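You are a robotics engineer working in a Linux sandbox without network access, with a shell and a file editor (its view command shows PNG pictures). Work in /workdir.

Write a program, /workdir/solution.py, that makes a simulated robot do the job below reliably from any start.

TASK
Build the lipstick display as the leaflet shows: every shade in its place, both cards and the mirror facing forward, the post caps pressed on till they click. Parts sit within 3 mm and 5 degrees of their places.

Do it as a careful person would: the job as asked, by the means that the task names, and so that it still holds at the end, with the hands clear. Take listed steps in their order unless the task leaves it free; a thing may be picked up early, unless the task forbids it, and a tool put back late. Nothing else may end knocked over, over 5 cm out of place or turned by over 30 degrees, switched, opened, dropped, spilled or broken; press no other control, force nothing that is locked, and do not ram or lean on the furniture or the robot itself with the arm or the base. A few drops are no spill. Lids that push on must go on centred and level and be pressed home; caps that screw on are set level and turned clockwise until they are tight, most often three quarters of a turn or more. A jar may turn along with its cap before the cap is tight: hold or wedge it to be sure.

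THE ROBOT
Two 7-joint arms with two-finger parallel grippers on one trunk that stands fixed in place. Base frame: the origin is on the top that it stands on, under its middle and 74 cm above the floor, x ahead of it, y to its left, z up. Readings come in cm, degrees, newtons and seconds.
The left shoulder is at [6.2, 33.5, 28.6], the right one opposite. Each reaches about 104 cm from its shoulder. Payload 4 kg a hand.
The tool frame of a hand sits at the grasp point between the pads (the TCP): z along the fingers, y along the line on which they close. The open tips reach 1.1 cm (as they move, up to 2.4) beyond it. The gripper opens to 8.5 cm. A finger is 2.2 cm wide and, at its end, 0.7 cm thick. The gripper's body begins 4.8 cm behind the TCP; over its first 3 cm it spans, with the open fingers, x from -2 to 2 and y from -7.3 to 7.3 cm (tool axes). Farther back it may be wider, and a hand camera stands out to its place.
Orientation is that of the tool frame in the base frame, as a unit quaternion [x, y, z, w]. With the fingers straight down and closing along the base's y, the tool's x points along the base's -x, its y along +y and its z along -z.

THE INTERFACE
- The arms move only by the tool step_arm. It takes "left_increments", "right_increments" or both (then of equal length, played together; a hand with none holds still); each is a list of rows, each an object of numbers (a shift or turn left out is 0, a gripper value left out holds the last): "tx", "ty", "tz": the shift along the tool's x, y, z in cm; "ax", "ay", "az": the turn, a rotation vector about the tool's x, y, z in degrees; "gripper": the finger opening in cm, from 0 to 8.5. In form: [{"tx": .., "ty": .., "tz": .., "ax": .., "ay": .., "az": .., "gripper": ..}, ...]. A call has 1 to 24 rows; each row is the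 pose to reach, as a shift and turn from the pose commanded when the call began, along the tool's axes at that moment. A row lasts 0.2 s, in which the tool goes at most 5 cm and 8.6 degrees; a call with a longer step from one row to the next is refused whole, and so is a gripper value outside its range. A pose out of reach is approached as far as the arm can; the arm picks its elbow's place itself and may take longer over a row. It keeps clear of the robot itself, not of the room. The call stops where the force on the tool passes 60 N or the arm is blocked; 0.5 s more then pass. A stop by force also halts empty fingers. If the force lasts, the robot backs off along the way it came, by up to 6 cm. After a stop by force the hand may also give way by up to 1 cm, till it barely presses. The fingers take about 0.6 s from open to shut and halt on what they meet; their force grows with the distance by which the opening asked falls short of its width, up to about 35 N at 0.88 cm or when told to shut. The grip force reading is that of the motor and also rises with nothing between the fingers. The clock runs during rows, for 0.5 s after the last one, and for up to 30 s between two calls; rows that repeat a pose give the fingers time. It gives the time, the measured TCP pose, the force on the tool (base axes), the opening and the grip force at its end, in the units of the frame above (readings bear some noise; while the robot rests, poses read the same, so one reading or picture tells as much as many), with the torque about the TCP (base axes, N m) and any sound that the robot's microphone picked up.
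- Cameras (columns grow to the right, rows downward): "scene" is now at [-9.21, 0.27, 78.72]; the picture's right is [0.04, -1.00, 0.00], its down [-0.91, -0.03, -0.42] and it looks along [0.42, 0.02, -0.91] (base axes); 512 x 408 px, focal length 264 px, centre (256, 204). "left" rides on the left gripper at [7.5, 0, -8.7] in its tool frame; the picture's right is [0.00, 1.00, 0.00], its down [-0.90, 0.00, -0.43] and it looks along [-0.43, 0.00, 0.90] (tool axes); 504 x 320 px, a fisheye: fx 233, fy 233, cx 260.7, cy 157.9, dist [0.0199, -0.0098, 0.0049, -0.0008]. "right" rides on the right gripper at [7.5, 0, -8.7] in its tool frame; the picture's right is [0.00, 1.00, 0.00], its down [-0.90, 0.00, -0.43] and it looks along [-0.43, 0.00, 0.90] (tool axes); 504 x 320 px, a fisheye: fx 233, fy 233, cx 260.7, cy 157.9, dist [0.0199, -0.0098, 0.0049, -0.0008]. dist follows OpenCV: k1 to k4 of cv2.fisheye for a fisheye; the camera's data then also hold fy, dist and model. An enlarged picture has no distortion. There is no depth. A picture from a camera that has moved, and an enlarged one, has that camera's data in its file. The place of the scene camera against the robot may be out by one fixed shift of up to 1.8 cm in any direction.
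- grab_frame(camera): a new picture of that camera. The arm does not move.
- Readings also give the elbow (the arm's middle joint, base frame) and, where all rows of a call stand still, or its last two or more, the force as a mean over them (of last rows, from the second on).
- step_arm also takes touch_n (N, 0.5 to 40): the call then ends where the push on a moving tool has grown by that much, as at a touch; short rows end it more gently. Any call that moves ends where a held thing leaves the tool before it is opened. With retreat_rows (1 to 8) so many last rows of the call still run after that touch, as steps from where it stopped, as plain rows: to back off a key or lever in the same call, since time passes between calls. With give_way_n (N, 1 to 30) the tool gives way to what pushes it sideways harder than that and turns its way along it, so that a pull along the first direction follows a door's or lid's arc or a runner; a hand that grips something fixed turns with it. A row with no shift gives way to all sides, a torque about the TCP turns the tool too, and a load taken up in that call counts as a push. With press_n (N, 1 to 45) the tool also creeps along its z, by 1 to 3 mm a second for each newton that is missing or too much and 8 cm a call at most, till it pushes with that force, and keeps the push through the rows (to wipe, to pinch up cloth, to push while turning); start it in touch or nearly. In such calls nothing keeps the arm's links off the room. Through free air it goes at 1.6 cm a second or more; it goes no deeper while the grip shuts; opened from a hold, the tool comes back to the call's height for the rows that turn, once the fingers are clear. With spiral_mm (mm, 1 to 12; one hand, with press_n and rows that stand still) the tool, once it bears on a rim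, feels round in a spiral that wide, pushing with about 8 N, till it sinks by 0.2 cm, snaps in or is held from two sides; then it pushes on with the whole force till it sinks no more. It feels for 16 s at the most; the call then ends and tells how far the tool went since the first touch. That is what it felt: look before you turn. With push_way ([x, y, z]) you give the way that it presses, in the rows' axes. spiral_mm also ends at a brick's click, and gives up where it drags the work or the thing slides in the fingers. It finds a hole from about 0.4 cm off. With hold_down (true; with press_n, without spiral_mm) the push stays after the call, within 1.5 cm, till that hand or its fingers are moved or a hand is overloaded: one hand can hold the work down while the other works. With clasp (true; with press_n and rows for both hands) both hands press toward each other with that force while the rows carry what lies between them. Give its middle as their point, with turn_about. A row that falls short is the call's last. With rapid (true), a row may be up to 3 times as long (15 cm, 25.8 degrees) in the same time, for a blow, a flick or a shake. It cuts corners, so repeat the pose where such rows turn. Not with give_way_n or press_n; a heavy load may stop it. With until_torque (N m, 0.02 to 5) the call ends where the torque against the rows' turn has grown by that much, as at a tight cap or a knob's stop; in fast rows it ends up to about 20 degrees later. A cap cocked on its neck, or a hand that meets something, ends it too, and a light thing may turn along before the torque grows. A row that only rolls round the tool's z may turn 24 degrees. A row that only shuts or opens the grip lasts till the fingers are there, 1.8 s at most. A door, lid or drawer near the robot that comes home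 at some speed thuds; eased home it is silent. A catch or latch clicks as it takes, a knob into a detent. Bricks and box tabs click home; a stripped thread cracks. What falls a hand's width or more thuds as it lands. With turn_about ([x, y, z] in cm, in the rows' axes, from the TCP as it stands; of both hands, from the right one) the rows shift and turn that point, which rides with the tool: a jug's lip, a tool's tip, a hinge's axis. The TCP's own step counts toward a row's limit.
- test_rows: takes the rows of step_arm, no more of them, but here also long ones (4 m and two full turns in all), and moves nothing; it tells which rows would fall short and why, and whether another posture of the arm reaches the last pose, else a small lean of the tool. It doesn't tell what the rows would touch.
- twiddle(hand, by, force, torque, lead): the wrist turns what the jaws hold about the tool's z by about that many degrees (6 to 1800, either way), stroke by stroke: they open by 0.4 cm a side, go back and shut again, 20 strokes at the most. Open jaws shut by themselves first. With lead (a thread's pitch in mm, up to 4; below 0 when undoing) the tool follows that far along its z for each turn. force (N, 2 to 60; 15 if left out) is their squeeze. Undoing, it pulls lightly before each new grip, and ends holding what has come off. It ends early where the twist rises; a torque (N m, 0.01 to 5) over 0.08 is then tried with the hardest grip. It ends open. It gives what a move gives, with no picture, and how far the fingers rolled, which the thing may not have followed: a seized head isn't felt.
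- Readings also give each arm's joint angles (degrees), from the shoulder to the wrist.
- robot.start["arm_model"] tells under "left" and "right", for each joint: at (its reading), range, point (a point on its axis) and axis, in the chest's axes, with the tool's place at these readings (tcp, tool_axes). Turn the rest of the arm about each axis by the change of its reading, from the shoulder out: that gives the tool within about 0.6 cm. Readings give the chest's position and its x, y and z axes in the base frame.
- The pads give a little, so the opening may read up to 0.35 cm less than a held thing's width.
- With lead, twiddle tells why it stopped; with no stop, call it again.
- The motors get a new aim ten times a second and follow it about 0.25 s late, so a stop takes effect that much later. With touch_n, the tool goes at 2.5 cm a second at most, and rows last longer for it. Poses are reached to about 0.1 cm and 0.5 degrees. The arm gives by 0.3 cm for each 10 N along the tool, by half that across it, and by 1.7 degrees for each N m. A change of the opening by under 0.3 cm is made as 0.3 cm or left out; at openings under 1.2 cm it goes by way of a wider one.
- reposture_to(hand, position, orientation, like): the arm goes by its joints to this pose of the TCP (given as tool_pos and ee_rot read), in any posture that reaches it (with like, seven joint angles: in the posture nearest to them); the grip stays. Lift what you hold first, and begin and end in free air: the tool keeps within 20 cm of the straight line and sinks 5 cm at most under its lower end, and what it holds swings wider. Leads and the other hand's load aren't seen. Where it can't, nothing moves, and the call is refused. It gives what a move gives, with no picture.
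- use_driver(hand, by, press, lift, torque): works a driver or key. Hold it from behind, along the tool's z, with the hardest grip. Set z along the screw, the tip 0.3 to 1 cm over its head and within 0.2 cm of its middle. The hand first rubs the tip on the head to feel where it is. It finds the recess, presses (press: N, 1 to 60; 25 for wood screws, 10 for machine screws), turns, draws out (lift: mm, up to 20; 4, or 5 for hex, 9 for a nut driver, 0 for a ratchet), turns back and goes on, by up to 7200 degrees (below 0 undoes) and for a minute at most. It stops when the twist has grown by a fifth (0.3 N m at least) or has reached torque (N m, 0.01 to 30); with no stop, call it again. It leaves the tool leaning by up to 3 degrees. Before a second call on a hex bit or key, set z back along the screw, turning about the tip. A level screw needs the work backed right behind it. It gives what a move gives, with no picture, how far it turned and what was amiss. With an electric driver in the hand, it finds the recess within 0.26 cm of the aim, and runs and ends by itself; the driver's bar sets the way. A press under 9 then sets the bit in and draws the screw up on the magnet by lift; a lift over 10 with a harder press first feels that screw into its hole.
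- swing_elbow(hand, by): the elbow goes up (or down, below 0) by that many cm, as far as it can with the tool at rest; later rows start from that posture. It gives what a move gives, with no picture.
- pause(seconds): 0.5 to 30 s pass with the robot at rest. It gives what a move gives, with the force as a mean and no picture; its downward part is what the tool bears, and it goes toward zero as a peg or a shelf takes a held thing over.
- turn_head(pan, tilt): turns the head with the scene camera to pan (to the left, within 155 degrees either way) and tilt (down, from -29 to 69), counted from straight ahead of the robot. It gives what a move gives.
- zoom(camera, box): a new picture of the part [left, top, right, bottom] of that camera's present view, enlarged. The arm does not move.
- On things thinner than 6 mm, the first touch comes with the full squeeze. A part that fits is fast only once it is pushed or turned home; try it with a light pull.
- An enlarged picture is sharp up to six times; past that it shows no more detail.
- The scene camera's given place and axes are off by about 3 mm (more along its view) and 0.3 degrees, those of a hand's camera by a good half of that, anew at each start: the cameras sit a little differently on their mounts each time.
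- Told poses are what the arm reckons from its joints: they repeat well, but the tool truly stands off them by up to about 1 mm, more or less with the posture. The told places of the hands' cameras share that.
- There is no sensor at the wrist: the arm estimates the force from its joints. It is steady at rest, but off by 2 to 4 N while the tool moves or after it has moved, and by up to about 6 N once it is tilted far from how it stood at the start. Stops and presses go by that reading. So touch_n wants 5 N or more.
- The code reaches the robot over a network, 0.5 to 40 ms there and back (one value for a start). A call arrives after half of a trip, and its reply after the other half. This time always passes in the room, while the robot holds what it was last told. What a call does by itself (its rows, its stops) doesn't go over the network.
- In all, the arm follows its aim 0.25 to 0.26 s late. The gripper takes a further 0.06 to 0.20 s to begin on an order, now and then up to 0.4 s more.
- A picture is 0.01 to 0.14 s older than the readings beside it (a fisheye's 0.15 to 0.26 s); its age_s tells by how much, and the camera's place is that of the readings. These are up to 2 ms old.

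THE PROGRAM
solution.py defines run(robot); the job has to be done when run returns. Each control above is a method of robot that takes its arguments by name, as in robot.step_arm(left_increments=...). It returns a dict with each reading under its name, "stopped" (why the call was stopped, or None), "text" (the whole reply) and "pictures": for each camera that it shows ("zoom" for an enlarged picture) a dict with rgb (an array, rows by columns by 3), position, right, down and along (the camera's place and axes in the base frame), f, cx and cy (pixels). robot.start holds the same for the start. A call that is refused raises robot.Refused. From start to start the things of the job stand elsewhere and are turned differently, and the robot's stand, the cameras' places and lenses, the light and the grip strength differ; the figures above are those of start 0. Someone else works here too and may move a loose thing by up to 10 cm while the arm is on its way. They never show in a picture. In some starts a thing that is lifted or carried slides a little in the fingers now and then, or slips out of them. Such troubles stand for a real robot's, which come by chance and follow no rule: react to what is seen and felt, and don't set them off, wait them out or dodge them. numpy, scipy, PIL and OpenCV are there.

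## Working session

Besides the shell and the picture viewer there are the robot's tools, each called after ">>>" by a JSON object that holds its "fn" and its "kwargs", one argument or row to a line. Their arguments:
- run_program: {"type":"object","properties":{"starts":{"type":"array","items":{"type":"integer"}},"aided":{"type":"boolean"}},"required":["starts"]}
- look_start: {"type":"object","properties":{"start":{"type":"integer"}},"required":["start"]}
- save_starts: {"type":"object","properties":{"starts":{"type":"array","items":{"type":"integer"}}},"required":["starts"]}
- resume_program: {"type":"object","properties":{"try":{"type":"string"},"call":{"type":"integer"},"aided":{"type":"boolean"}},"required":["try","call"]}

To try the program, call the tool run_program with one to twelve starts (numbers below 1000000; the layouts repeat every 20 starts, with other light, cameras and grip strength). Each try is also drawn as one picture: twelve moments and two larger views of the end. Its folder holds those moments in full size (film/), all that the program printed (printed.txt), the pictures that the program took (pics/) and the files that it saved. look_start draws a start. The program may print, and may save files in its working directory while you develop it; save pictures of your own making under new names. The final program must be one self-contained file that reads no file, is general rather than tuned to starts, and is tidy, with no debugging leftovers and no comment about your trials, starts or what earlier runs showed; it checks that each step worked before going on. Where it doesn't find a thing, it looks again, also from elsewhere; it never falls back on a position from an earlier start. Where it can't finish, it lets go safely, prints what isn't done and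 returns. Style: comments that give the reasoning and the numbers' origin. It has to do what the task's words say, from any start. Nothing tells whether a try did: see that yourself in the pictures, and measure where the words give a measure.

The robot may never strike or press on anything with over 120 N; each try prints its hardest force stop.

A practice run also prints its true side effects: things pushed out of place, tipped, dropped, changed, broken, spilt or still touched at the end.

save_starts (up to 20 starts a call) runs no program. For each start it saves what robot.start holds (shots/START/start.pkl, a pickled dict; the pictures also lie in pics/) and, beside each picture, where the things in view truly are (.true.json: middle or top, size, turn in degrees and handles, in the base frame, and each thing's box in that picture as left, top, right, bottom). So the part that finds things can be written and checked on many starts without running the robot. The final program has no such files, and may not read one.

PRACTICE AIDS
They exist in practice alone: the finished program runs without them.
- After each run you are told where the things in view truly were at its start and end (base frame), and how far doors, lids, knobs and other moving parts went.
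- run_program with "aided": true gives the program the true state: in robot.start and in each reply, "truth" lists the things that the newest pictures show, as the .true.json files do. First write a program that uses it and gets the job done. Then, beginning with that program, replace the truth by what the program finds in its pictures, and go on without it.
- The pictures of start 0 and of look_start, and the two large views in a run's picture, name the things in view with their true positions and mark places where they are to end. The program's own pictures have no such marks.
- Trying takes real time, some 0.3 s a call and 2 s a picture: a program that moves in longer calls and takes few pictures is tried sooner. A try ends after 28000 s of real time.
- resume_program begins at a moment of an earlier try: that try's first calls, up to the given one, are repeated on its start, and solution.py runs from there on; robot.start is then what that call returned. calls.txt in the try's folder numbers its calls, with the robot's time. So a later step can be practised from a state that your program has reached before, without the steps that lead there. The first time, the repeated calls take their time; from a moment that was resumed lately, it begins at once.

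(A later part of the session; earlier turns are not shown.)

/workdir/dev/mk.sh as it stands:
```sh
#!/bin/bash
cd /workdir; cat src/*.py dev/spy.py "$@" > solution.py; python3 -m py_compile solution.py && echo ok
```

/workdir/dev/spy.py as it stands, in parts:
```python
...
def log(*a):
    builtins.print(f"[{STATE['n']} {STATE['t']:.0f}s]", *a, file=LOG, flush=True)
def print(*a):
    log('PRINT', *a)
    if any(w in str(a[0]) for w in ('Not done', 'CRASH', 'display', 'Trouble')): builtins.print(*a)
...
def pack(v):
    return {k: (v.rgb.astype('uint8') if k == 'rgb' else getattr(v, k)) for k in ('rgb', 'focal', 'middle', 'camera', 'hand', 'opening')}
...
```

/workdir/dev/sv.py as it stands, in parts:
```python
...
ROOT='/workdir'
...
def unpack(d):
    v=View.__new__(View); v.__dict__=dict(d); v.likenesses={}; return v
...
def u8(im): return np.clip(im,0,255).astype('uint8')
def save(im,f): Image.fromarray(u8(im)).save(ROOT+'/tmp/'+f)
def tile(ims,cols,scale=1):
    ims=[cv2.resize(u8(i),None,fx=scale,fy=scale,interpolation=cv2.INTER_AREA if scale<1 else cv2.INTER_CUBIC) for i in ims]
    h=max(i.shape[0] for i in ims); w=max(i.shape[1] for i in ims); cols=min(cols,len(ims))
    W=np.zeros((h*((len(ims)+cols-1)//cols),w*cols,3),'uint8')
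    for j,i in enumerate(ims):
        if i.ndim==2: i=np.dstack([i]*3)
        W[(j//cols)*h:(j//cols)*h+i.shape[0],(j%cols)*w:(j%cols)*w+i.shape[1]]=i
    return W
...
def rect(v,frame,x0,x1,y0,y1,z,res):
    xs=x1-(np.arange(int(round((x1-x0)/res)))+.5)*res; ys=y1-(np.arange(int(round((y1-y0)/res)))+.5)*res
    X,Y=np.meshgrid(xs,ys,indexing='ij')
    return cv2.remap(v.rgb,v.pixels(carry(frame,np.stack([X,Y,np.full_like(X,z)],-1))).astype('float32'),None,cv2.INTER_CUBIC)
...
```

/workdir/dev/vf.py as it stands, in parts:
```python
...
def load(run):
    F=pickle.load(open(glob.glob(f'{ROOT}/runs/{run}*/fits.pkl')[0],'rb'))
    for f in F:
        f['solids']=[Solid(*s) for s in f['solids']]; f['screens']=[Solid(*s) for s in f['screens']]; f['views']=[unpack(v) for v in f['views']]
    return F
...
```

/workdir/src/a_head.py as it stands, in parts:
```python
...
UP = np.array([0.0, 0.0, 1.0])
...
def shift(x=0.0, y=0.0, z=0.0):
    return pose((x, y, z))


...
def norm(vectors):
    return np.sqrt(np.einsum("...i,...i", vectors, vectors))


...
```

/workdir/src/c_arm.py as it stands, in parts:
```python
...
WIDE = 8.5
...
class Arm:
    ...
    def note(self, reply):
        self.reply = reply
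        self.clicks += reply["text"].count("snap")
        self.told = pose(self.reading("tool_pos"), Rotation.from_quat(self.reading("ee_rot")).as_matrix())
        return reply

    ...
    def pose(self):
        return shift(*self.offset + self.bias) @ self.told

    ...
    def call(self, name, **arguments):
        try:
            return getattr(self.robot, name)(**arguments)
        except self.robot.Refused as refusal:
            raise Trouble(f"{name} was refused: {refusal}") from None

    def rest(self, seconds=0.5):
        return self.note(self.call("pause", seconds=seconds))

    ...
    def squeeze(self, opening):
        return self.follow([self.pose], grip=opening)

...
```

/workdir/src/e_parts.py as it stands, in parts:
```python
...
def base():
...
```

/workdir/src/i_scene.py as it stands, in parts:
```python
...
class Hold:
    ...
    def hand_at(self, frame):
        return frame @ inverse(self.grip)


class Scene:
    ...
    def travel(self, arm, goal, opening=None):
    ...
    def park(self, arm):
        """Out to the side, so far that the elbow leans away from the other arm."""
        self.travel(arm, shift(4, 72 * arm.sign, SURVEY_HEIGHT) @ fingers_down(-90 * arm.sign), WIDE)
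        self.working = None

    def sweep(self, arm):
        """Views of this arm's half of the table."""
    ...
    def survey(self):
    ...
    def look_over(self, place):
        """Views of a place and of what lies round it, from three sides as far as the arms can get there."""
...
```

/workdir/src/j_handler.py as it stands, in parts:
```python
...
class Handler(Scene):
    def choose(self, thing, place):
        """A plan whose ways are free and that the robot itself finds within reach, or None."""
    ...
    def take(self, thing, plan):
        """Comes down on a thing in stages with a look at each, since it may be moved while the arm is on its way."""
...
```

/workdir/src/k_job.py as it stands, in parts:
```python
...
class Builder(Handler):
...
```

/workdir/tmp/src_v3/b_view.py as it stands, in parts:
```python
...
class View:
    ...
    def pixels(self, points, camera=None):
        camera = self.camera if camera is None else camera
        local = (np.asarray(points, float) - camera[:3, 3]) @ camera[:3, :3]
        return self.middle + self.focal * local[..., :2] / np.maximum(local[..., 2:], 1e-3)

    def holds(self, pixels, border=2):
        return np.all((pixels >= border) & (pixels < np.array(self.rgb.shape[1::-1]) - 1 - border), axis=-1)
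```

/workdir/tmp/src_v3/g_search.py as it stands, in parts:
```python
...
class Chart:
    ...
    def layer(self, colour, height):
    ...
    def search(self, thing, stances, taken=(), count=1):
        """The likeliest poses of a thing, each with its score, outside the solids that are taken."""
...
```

>>> {"fn": "run_program", "kwargs": {
  "starts": [0,4],
  "aided": true
}}

```text
start 0: the program ran to its end; ended at 1140 s after 1035 calls; force stops 0; side effects: none; picture: runs/018_start0/film.png
truly, at the start (base frame, cm): grooved post middle [42.0, 40.0, 8.9], turned -90.0 degrees; grooved post middle [42.0, 34.0, 8.9], turned -90.0 degrees; header card middle [46.3, 31.5, 4.0], turned -90.0 degrees; shade strip middle [37.7, 31.5, 2.4], turned -90.0 degrees; round mirror middle [42.0, 24.5, 6.6], turned -90.0 degrees; gloss riser middle [26.3, 33.0, 2.2], turned -62.0 degrees; wand pot middle [20.1, 47.5, 3.4], turned -1.0 degrees; red tester lipstick middle [8.1, -17.9, 3.6], turned -90.0 degrees; orange tester lipstick middle [23.0, -48.4, 3.6], turned -11.0 degrees; pink tester lipstick middle [7.7, -13.1, 3.6], turned 119.0 degrees; purple tester lipstick middle [27.7, -35.3, 3.6], turned 53.0 degrees; beige tester lipstick middle [20.1, -11.9, 3.6], turned -122.0 degrees; brown tester lipstick middle [22.9, -41.2, 3.6], turned -136.0 degrees; pink tester gloss middle [36.9, -38.8, 3.9], turned -94.0 degrees; orange tester gloss middle [41.7, -37.3, 3.9], turned -79.0 degrees; red tester gloss middle [36.6, -23.8, 3.9], turned -63.0 degrees
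truly, at the end (base frame, cm): grooved post middle [42.0, 40.0, 8.9], turned -90.0 degrees; grooved post middle [42.0, 34.0, 8.9], turned -90.0 degrees; header card middle [46.3, 31.5, 4.0], turned -90.0 degrees; shade strip middle [37.7, 31.5, 2.4], turned -90.0 degrees; round mirror middle [42.0, 24.5, 6.6], turned -90.0 degrees; gloss riser middle [26.2, 32.9, 2.2], turned -62.0 degrees; wand pot middle [20.4, 47.4, 3.4], turned -10.0 degrees; red tester lipstick middle [7.9, -17.7, 3.6], turned -90.0 degrees; orange tester lipstick middle [23.0, -48.3, 3.6], turned -11.0 degrees; pink tester lipstick middle [7.6, -13.0, 3.6], turned 123.0 degrees; purple tester lipstick middle [27.7, -35.3, 3.6], turned 53.0 degrees; beige tester lipstick middle [20.1, -11.9, 3.6], turned -122.0 degrees; brown tester lipstick middle [22.9, -41.2, 3.6], turned -136.0 degrees; pink tester gloss middle [37.0, -38.6, 3.9], turned -93.0 degrees; orange tester gloss middle [42.9, -37.0, 3.9], turned -79.0 degrees; red tester gloss middle [36.6, -23.8, 3.9], turned -63.0 degrees
Trouble the orange gloss has slipped out of the fingers
Not done: post, post, mirror, header card, shade strip, gloss riser, pink gloss, orange gloss, red gloss, purple gloss, red lipstick, orange lipstick, pink lipstick, purple lipstick, beige lipstick, brown lipstick, wand pot, post cap, post cap.

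start 4: the program ran to its end; ended at 1165 s after 1047 calls; force stops 0; side effects: none; picture: runs/018_start4/film.png
truly, at the start (base frame, cm): grooved post middle [32.0, 35.0, 8.9], turned -90.0 degrees; grooved post middle [32.0, 29.0, 8.9], turned -90.0 degrees; header card middle [36.3, 26.5, 4.0], turned -90.0 degrees; shade strip middle [27.7, 26.5, 2.4], turned -90.0 degrees; round mirror middle [32.0, 19.5, 6.6], turned -90.0 degrees; gloss riser middle [46.7, 13.2, 2.2], turned -72.0 degrees; wand pot middle [8.2, 20.6, 3.4], turned -81.0 degrees; red tester lipstick middle [23.4, -36.1, 3.6], turned -171.0 degrees; orange tester lipstick middle [23.0, -31.7, 3.6], turned -81.0 degrees; pink tester lipstick middle [11.0, -26.0, 3.6], turned 108.0 degrees; purple tester lipstick middle [26.2, -40.5, 3.6], turned 18.0 degrees; beige tester lipstick middle [-3.5, -28.3, 3.6], turned 69.0 degrees; brown tester lipstick middle [21.6, -56.5, 3.6], turned 26.0 degrees; pink tester gloss middle [18.0, -36.8, 3.9], turned -76.0 degrees; orange tester gloss middle [28.8, -48.3, 3.9], turned -121.0 degrees; red tester gloss middle [27.9, -27.7, 3.9], turned -115.0 degrees
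truly, at the end (base frame, cm): grooved post middle [32.0, 35.0, 8.9], turned -90.0 degrees; grooved post middle [32.0, 29.0, 8.9], turned -90.0 degrees; header card middle [36.3, 26.5, 4.0], turned -90.0 degrees; shade strip middle [27.7, 26.5, 2.4], turned -90.0 degrees; round mirror middle [32.0, 19.5, 6.6], turned -90.0 degrees; gloss riser middle [46.8, 13.1, 2.2], turned -72.0 degrees; wand pot middle [8.2, 20.3, 3.4], turned -82.0 degrees; red tester lipstick middle [23.6, -36.2, 3.6], turned -171.0 degrees; orange tester lipstick middle [23.1, -31.8, 3.6], turned -80.0 degrees; pink tester lipstick middle [11.3, -26.1, 3.6], turned 104.0 degrees; purple tester lipstick middle [26.2, -40.5, 3.6], turned 18.0 degrees; beige tester lipstick middle [-3.5, -28.3, 3.6], turned 69.0 degrees; brown tester lipstick middle [21.6, -56.5, 3.6], turned 26.0 degrees; pink tester gloss middle [18.2, -36.8, 3.9], turned -76.0 degrees; orange tester gloss middle [28.8, -48.4, 3.9], turned -120.0 degrees; red tester gloss middle [27.9, -27.7, 3.9], turned -115.0 degrees
Trouble the wand pot does not stand where it was let go
Not done: post, post, mirror, header card, shade strip, gloss riser, pink gloss, orange gloss, red gloss, purple gloss, red lipstick, orange lipstick, pink lipstick, purple lipstick, beige lipstick, brown lipstick, wand pot, post cap, post cap.
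```

```bash
cd /workdir && for s in 0 4; do python3 - $s <<'EOF'
import re,sys
cur=''
for l in open(f'runs/018_start{sys.argv[1]}/log.txt'):
    if 'TAKEN' in l: print(cur); cur=re.sub(r'\[\d+ (\d+)s\] TAKEN \d+',r'\1',l.strip())+':'
    m=re.search(r'REL .* z .* TRUE gap \[(.*?)\] tilt (\S+)',l)
    if m: cur+=' '+m.group(1).split()[2]+('' if m.group(2)=='0' else f'/{m.group(2)}')
    if 'left the too' in l or 'AFTER' in l or 'Trouble' in l: cur+='\n   '+re.sub(r'\s+',' ',l)[:330]
print(cur)
EOF
done
```

```text
296 red lipstick: -0.08 -0.09 -0.06 -0.03 -0.06
332 orange lipstick: -0.06 -0.06 -0.12 -0.08 -0.08
368 pink lipstick: -0. 0. -0.08 -0.03 -0.06
403 pink gloss: 0.01 -0.06 -0.03 -0.02 0.01
435 orange gloss: 0.02 -0.01 0.03
   [413 441s] step r 12 {} pos [ 42.4 -37.12 21.05] F [-1. 0.3 -0.3] w 0.0 27.8 | heard: thud / stopped in row 4 (right hand): the held thing left the tool HEARD 
   [413 441s] PRINT Trouble the orange gloss has slipped out of the fingers 
   [416 442s] AFTER [{'name': 'orange tester gloss', 'centre': [42.9, -37.0, 3.9], 'size': [1.9, 1.9, 7.8], 'yaw': -79.0, 'tilt': 0, 'foot_top_z': [0.0, 7.8]}] 
470 gloss riser: -0. -0.01 0.01 -0.05 -0.02
507 wand pot: -0.02 0.02 0.05 0.04 0.01
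555 red lipstick: -0.07/1 0./1 -0.07/1 0.01/1 0./1
591 orange lipstick: -0.05/1 -0.1 -0.09 -0.08 0.01
628 pink lipstick: -0.04/1 -0.03/1 -0.02/1 -0.06/1 -0.05
663 pink gloss: 0.03 0.03 -0.05 -0.03 -0.04
711 gloss riser: -0.06 -0. 0.04 -0.02 0.06
747 wand pot: 0.01 0.04 -0.04 0.03 -0.04
796 red lipstick: -0.05 -0.02 -0.1 -0.04 -0.06
832 orange lipstick: -0.01/1 -0.01/1 -0.04/1 -0.02/1 -0.09/1
868 pink lipstick: 0.01 -0.02 0. -0.08 -0.01
904 pink gloss: -0.04 0. 0.04 0.04 -0.01
951 gloss riser: 0.07 0.03 0.04 0.01 0.05
988 wand pot: 0.06 0.03 -0.04 -0.02 0.03
1036 red lipstick: -0.11 -0.07 -0.05 -0.01 -0.06
1072 orange lipstick: -0./1 -0.08/1 -0.05/1 -0.02/1 -0.02
1109 pink lipstick: -0.07 0. -0.06 -0.07 0.01

301 red lipstick: -0.05/1 -0.08 -0.06 0.03 0.03/1
335 orange lipstick: -0.03 -0.16 -0.22 -0.2 -0.23
374 pink lipstick: -0.02/1 -0.08/1 -0.05/1 -0.1/1 -0.12/1
410 pink gloss: 0.02 -0.03 -0. 0.04 -0.
444 orange gloss: -0. 0. 0.03 0.01 0.
496 gloss riser: -0.03 0.01 0.06 0.05 -0.
533 wand pot: 0.01 -0.04 -0.03 0.05 0.04
   [499 553s] PRINT Trouble the wand pot does not stand where it was let go 
   [502 555s] AFTER [{'name': 'wand pot', 'centre': [8.2, 20.3, 3.4], 'size': [3.6, 3.6, 6.8], 'yaw': -82.0, 'tilt': 0, 'foot_top_z': [0.0, 6.8]}] 
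586 red lipstick: -0.03/1 -0.06/1 -0.03/1 -0.02/1 -0.06/1
619 orange lipstick: -0.04/1 -0.04/1 -0.02 -0.08/1 -0.06
658 pink lipstick: 0. -0.04 -0.11 -0.07 -0.01
694 pink gloss: -0.02 0.01 0.03 -0. -0.04
728 orange gloss: 0.01 0. 0.03 -0.01 -0.03
779 gloss riser: 0.03 -0.02 0.02 -0.03 -0.05
827 red lipstick: -0.01/1 -0.07/1 -0.06/1 -0.01/1 -0./1
862 orange lipstick: 0.01/1 -0.03 0.04 -0.06 -0.
898 pink lipstick: -0.03 -0.04 -0.05 -0.07 -0.02
934 pink gloss: 0.04/1 0.06/1 -0.03/1 0.05/1 0.02/1
968 orange gloss: -0.13 -0.14 -0.13 -0.08 -0.12
1017 gloss riser: 0.01 0.03 0.01 -0.03 0.07
1063 red lipstick: -0.02/1 -0.08 -0.09 -0.09 -0.09
1097 orange lipstick: -0./1 -0.04 -0.05 -0.09 -0.05
1134 pink lipstick: -0.03/1 -0.05/1 -0.04/1 -0.06 -0.11
```

```bash
cd /workdir && cat > dev/exp_drop.py <<'EOF'

DUMP = []
def build(self):
    self.survey()
    rng = np.random.default_rng(int(abs(self.base.pose[0, 3] * 7 + self.base.pose[1, 3])))
    things = self.lipsticks + self.glosses + self.caps + [self.pot, self.posts[0], self.mirror, self.riser]
    junk = []
    for k, th in enumerate(things):
        try:
            self.barred = []
            cloud = np.vstack([self.cloud(th)] + junk); bare = self.chart.layer('bare', 0)
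            spots = [(min(norm(cloud[::7, :2] - (x, y)).min(), 14), x, y) for x in range(10, 56, 3) for y in range(-56, 57, 3)
                     if bare[tuple(((np.array([x, y]) - self.chart.low) / .2).astype(int))] > .6]
            for _, x, y in sorted(spots, reverse=True)[:25]:
                plan = self.choose(th, shift(x, y))
                if plan: break
            if plan is None: continue
            self.take(th, plan); h = self.hold; arm = h.arm
            v = (3.8, 2.0)[k % 2]; a = rng.uniform(0, 2 * np.pi); d = np.array([np.cos(a), np.sin(a), 0])
            start = shift(*(-d * v * 3.5 + 12 * UP)) @ h.hand_at(plan.place)
            self.travel(arm, start)
            poses = [shift(*d * v * (i + 1)) @ start for i in range(5)]
            rows = arm.rows(poses, arm.pose)
            for r in rows[3:]: r['gripper'] = h.width + 1.5
            arm.note(arm.call('step_arm', **{arm.side + '_increments': rows})); arm.aim = arm.pose
            self.hold = None; arm.rest(3)
            views = self.look_over(np.array([x, y, 0.]))
            T = [o for o in STATE['truth'] if all(w in o['name'].split() for w in th.name.split())]
            T.sort(key=lambda o: norm(np.array(o['centre'][:2]) - (x, y)))
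            log('DROP', th.name, 'v', v * 5, 'at', x, y, 'dir', d[:2], T[:1])
            DUMP.append(dict(name=th.name, at=(x, y), views=[pack(w) for w in views], truth=STATE['truth'], things=[(t.name, t.pose) for t in self.things]))
            junk.append(np.array([T[0]['centre'] if T else (x, y, 0)] * 7))
            if T and T[0]['foot_top_z'][1] > 5: th.pose = shift(*T[0]['centre'][:2])
        except Trouble as e:
            print('Trouble', e)
            if self.hold: self.working.squeeze(WIDE); self.hold = None
    views = [v for arm in self.arms for v in self.sweep(arm)]
    DUMP.append(dict(name='sweep', views=[pack(w) for w in views], things=[(t.name, t.pose) for t in self.things]))
    self.park(self.working)
    pickle.dump(DUMP, open('drop.pkl', 'wb'))
Builder.build = build
EOF
dev/mk.sh dev/exp_drop.py
```

```text
ok
```

>>> {"fn": "run_program", "kwargs": {
  "starts": [2,5],
  "aided": true
}}

```text
start 2: the program ran to its end; ended at 1436 s after 1251 calls; force stops 0; side effects: lb post0 on the floor; lb cap1 on the floor; lb mirror on the floor; lb riser on the floor; lb stick red on the floor; lb stick orange on the floor; picture: runs/019_start2/film.png
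truly, at the start (base frame, cm): grooved post middle [37.0, 35.0, 8.9], turned -90.0 degrees; grooved post middle [37.0, 29.0, 8.9], turned -90.0 degrees; header card middle [41.3, 26.5, 4.0], turned -90.0 degrees; shade strip middle [32.7, 26.5, 2.4], turned -90.0 degrees; round mirror middle [37.0, 19.5, 6.6], turned -90.0 degrees; gloss riser middle [25.9, 20.4, 2.2], turned -90.0 degrees; wand pot middle [14.2, -13.3, 3.4], turned -45.0 degrees; red tester lipstick middle [3.7, -12.1, 3.6], turned -13.0 degrees; orange tester lipstick middle [42.9, -2.8, 3.6], turned -5.0 degrees; pink tester lipstick middle [39.8, -60.1, 3.6], turned -128.0 degrees; purple tester lipstick middle [25.1, -30.9, 3.6], turned -168.0 degrees; beige tester lipstick middle [30.8, -51.2, 3.6], turned -6.0 degrees; brown tester lipstick middle [16.1, -31.9, 3.6], turned 88.0 degrees; pink tester gloss middle [26.3, -46.6, 3.9], turned -85.0 degrees; orange tester gloss middle [39.6, -38.5, 3.9], turned -110.0 degrees; red tester gloss middle [32.1, -30.1, 3.9], turned -79.0 degrees
truly, at the end (base frame, cm): grooved post middle [4.2, 82.7, -73.0], turned 7.0 degrees; grooved post middle [37.0, 29.0, 8.9], turned -90.0 degrees; header card middle [41.3, 26.5, 4.0], turned -90.0 degrees; shade strip middle [32.7, 26.5, 2.4], turned -90.0 degrees; round mirror middle [37.6, 73.4, -71.8], turned -85.0 degrees; gloss riser middle [-57.2, 99.0, -72.0], turned 19.0 degrees; wand pot middle [11.2, -5.9, 3.4], turned -48.0 degrees; red tester lipstick middle [51.0, 88.6, -73.0], turned -174.0 degrees; orange tester lipstick middle [78.5, 50.8, -73.0], turned 74.0 degrees; pink tester lipstick middle [62.4, 1.0, 1.2], turned -108.0 degrees; purple tester lipstick middle [22.1, 65.3, -73.0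], turned 46.0 degrees; beige tester lipstick middle [8.0, -47.1, 1.0], turned 11.0 degrees; brown tester lipstick middle [60.0, 93.7, -73.0], turned -176.0 degrees; pink tester gloss middle [26.3, -46.6, 3.9], turned -84.0 degrees; orange tester gloss middle [23.2, -57.1, 1.0], turned -45.0 degrees; red tester gloss middle [77.8, 97.1, -73.0], turned -82.0 degrees
Trouble the left arm finds no free way
Trouble the wand pot is no longer where it was
Not done: post, post, mirror, header card, shade strip, gloss riser, pink gloss, orange gloss, red gloss, purple gloss, red lipstick, orange lipstick, pink lipstick, purple lipstick, beige lipstick, brown lipstick, wand pot, post cap, post cap.

start 5: the program ran to its end; ended at 1094 s after 1021 calls; force stops 0; side effects: lb stick red on the floor; lb stick orange on the floor; lb stick pink on the floor; lb stick purple on the floor; lb gloss pink on the floor; picture: runs/019_start5/film.png
truly, at the start (base frame, cm): grooved post middle [42.0, 60.0, 8.9], turned -90.0 degrees; grooved post middle [42.0, 54.0, 8.9], turned -90.0 degrees; header card middle [46.3, 51.5, 4.0], turned -90.0 degrees; shade strip middle [37.7, 51.5, 2.4], turned -90.0 degrees; round mirror middle [42.0, 44.5, 6.6], turned -90.0 degrees; gloss riser middle [18.3, 67.0, 2.2], turned 136.0 degrees; wand pot middle [27.2, 44.0, 3.4], turned 89.0 degrees; red tester lipstick middle [46.7, 26.9, 3.6], turned 51.0 degrees; orange tester lipstick middle [19.3, 24.0, 3.6], turned -165.0 degrees; pink tester lipstick middle [21.8, -14.1, 3.6], turned 5.0 degrees; purple tester lipstick middle [21.1, -0.1, 3.6], turned 21.0 degrees; beige tester lipstick middle [19.2, -29.3, 3.6], turned 44.0 degrees; brown tester lipstick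 middle [15.9, 19.0, 3.6], turned 107.0 degrees; pink tester gloss middle [46.2, -4.5, 3.9], turned -71.0 degrees; orange tester gloss middle [28.8, -23.8, 3.9], turned -58.0 degrees; red tester gloss middle [36.4, -8.4, 3.9], turned -107.0 degrees
truly, at the end (base frame, cm): grooved post middle [42.0, 60.0, 8.9], turned -90.0 degrees; grooved post middle [42.0, 54.0, 8.9], turned -90.0 degrees; header card middle [46.3, 51.5, 4.0], turned -90.0 degrees; shade strip middle [37.7, 51.5, 2.4], turned -90.0 degrees; round mirror middle [17.2, -29.7, 0.4], turned -74.0 degrees; gloss riser middle [18.3, 67.0, 2.2], turned 136.0 degrees; wand pot middle [26.4, 43.5, 3.4], turned 124.0 degrees; red tester lipstick middle [61.1, -27.5, -73.0], turned -15.0 degrees; orange tester lipstick middle [49.4, -62.2, -73.0], turned 157.0 degrees; pink tester lipstick middle [44.5, -47.0, -73.0], turned -68.0 degrees; purple tester lipstick middle [22.5, -65.7, -73.0], turned -19.0 degrees; beige tester lipstick middle [25.0, -40.2, 1.0], turned 83.0 degrees; brown tester lipstick middle [15.1, -16.1, 1.0], turned 135.0 degrees; pink tester gloss middle [22.0, -39.4, -73.0], turned 88.0 degrees; orange tester gloss middle [42.0, -30.2, 1.0], turned -101.0 degrees; red tester gloss middle [30.8, -7.2, 1.0], turned -104.0 degrees
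Trouble the right arm finds no free way
Trouble the post cap is no longer where it was
Trouble the left arm finds no free way
Trouble the right arm finds no free way
Trouble the left arm finds no free way
Trouble the left arm was stopped: stopped in row 10 (left hand): the arm was blocked (hand on something outside); the commanded pose is now the measured one
Not done: post, post, mirror, header card, shade strip, gloss riser, pink gloss, orange gloss, red gloss, purple gloss, red lipstick, orange lipstick, pink lipstick, purple lipstick, beige lipstick, brown lipstick, wand pot, post cap, post cap.
```

```bash
cd /workdir && grep -h DROP runs/019_start*/log.txt | sed -E "s/\{'name': '[a-z ]*', //; s/'size': \[[^]]*\], //; s/  */ /g" | cut -c1-170; rm -f tmp/a.png; python3 - <<'EOF'
from PIL import Image
W=Image.new('RGB',(1280,400))
for k,s in enumerate((2,5)): W.paste(Image.open(f'runs/019_start{s}/film.png').crop((0,600,640,1000)),(640*k,0))
W.save('tmp/a.png')
EOF
```

```text
[306 329s] DROP red lipstick v 19.0 at 55 55 dir [-0.98 -0.2 ] ['centre': [51.0, 88.6, -73.0], 'yaw': -174.0, 'tilt': 90, 'foot_top_z': [-74.3, -71.6]}]
[360 388s] DROP orange lipstick v 10.0 at 55 55 dir [0.87 0.5 ] ['centre': [78.5, 50.8, -73.0], 'yaw': 74.0, 'tilt': 90, 'foot_top_z': [-74.4, -71.5]}]
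[421 465s] DROP pink lipstick v 19.0 at 55 4 dir [ 1. -0.06] ['centre': [62.4, 1.0, 1.2], 'yaw': -108.0, 'tilt': 87, 'foot_top_z': [-0.3, 2.8]}]
[485 546s] DROP purple lipstick v 10.0 at 55 55 dir [-0.57 -0.82] ['centre': [32.6, 76.0, -73.0], 'yaw': -135.0, 'tilt': 90, 'foot_top_z': [-74.4, -71.5]}]
[552 648s] DROP beige lipstick v 19.0 at 13 -56 dir [-0.85 -0.53] ['centre': [8.0, -47.1, 1.0], 'yaw': 11.0, 'tilt': 90, 'foot_top_z': [-0.4, 2.5]}]
[615 727s] DROP brown lipstick v 10.0 at 55 55 dir [ 0.77 -0.64] ['centre': [60.0, 93.7, -73.0], 'yaw': -176.0, 'tilt': 90, 'foot_top_z': [-74.4, -71.5]}]
[698 834s] DROP orange gloss v 10.0 at 28 -53 dir [0.73 0.68] ['centre': [23.2, -57.1, 1.0], 'yaw': -45.0, 'tilt': 90, 'foot_top_z': [0.0, 1.9]}]
[762 918s] DROP red gloss v 19.0 at 55 55 dir [-0.03 -1. ] ['centre': [77.8, 97.1, -73.0], 'yaw': -82.0, 'tilt': 90, 'foot_top_z': [-74.0, -72.1]}]
[819 991s] DROP purple gloss v 10.0 at 55 55 dir [ 1. -0.04] []
[877 1050s] DROP post cap v 19.0 at 40 55 dir [0.19 0.98] []
[942 1125s] DROP post cap v 10.0 at 31 -44 dir [ 0.83 -0.55] []
[1012 1205s] DROP post v 10.0 at 25 55 dir [-0.72 -0.69] ['centre': [37.0, 29.0, 8.9], 'yaw': -90.0, 'tilt': 0, 'foot_top_z': [0.5, 17.3]}]
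[1066 1261s] DROP mirror v 19.0 at 25 55 dir [ 0.98 -0.22] ['centre': [37.6, 73.4, -71.8], 'yaw': -85.0, 'tilt': 75, 'foot_top_z': [-76.3, -67.4]}]
[1124 1322s] DROP gloss riser v 10.0 at 25 55 dir [-0.58 -0.81] ['centre': [-57.2, 99.0, -72.0], 'yaw': 19.0, 'tilt': 90, 'foot_top_z': [-74.0, -70.0]}]
[285 316s] DROP red lipstick v 19.0 at 55 -50 dir [0.29 0.96] ['centre': [61.1, -27.5, -73.0], 'yaw': -15.0, 'tilt': 90, 'foot_top_z': [-74.4, -71.6]}]
[339 374s] DROP orange lipstick v 10.0 at 55 -50 dir [-0.56 -0.83] ['centre': [49.4, -62.2, -73.0], 'yaw': 157.0, 'tilt': 90, 'foot_top_z': [-74.3, -71.6]}]
[392 426s] DROP pink lipstick v 19.0 at 46 -47 dir [0.89 0.46] ['centre': [44.5, -47.0, -73.0], 'yaw': -68.0, 'tilt': 90, 'foot_top_z': [-74.4, -71.5]}]
[445 476s] DROP purple lipstick v 10.0 at 31 -41 dir [0.15 0.99] ['centre': [22.5, -65.7, -73.0], 'yaw': -19.0, 'tilt': 90, 'foot_top_z': [-74.4, -71.5]}]
[498 522s] DROP beige lipstick v 19.0 at 31 -41 dir [0.99 0.14] ['centre': [25.0, -40.2, 1.0], 'yaw': 83.0, 'tilt': 90, 'foot_top_z': [-0.4, 2.5]}]
[553 576s] DROP brown lipstick v 10.0 at 19 -11 dir [ 0.46 -0.89] ['centre': [15.1, -16.1, 1.0], 'yaw': 135.0, 'tilt': 90, 'foot_top_z': [-0.4, 2.5]}]
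[607 630s] DROP pink gloss v 19.0 at 16 -53 dir [0.56 0.83] ['centre': [22.0, -39.4, -73.0], 'yaw': 88.0, 'tilt': 90, 'foot_top_z': [-74.0, -72.1]}]
[661 681s] DROP orange gloss v 10.0 at 37 -29 dir [-0.98 -0.21] ['centre': [42.0, -30.2, 1.0], 'yaw': -101.0, 'tilt': 90, 'foot_top_z': [0.0, 1.9]}]
[734 748s] DROP purple gloss v 10.0 at 37 -17 dir [0.87 0.49] []
[889 972s] DROP mirror v 19.0 at 25 -26 dir [-0.78 -0.62] ['centre': [17.2, -29.7, 0.4], 'yaw': -74.0, 'tilt': 90, 'foot_top_z': [0.0, 0.8]}]
```

View /workdir/tmp/a.png

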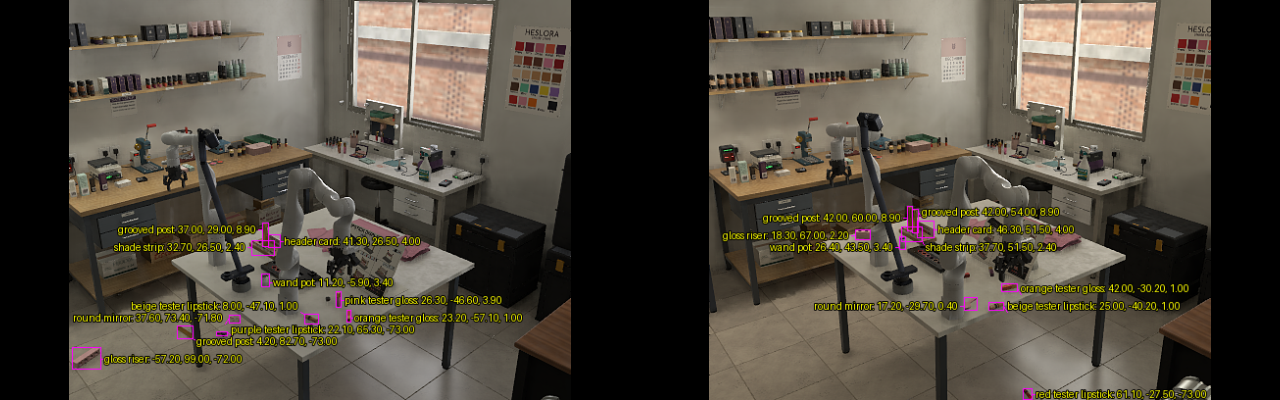

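```bash
cd /workdir/dev && rm -f ../tmp/a.png && cat > ly1.py <<'EOF'
from sv import *
ims=[]
for s in (2,5):
    D=pickle.load(open(f'{ROOT}/runs/019_start{s}/drop.pkl','rb'))
    for d in D[:-1]:
        T=[o for o in d['truth'] if all(w in o['name'].split() for w in d['name'].split())]
        c=np.array(T[0]['centre']) if T else np.r_[d['at'],1]
        if c[2]<-5: continue
        V=[unpack(v) for v in d['views']]; V=[v for v in V if v.holds(v.pixels(c),20)]
        if not V: continue
        v=min(V,key=lambda v:norm(v.eye-c)); r=7 if T else 14
        im=rect(v,shift(*c[:2]),-r,r,-r,r,1,2*r/300); im=u8(255*(im/255)**.7); cv2.putText(im,f"{s} {d['name']} {len(V)}",(3,12),0,.45,(255,255,0)); ims.append(im)
save(tile(ims,5),'a.png')
EOF
python3 ly1.py
```

```text
(no output)
```

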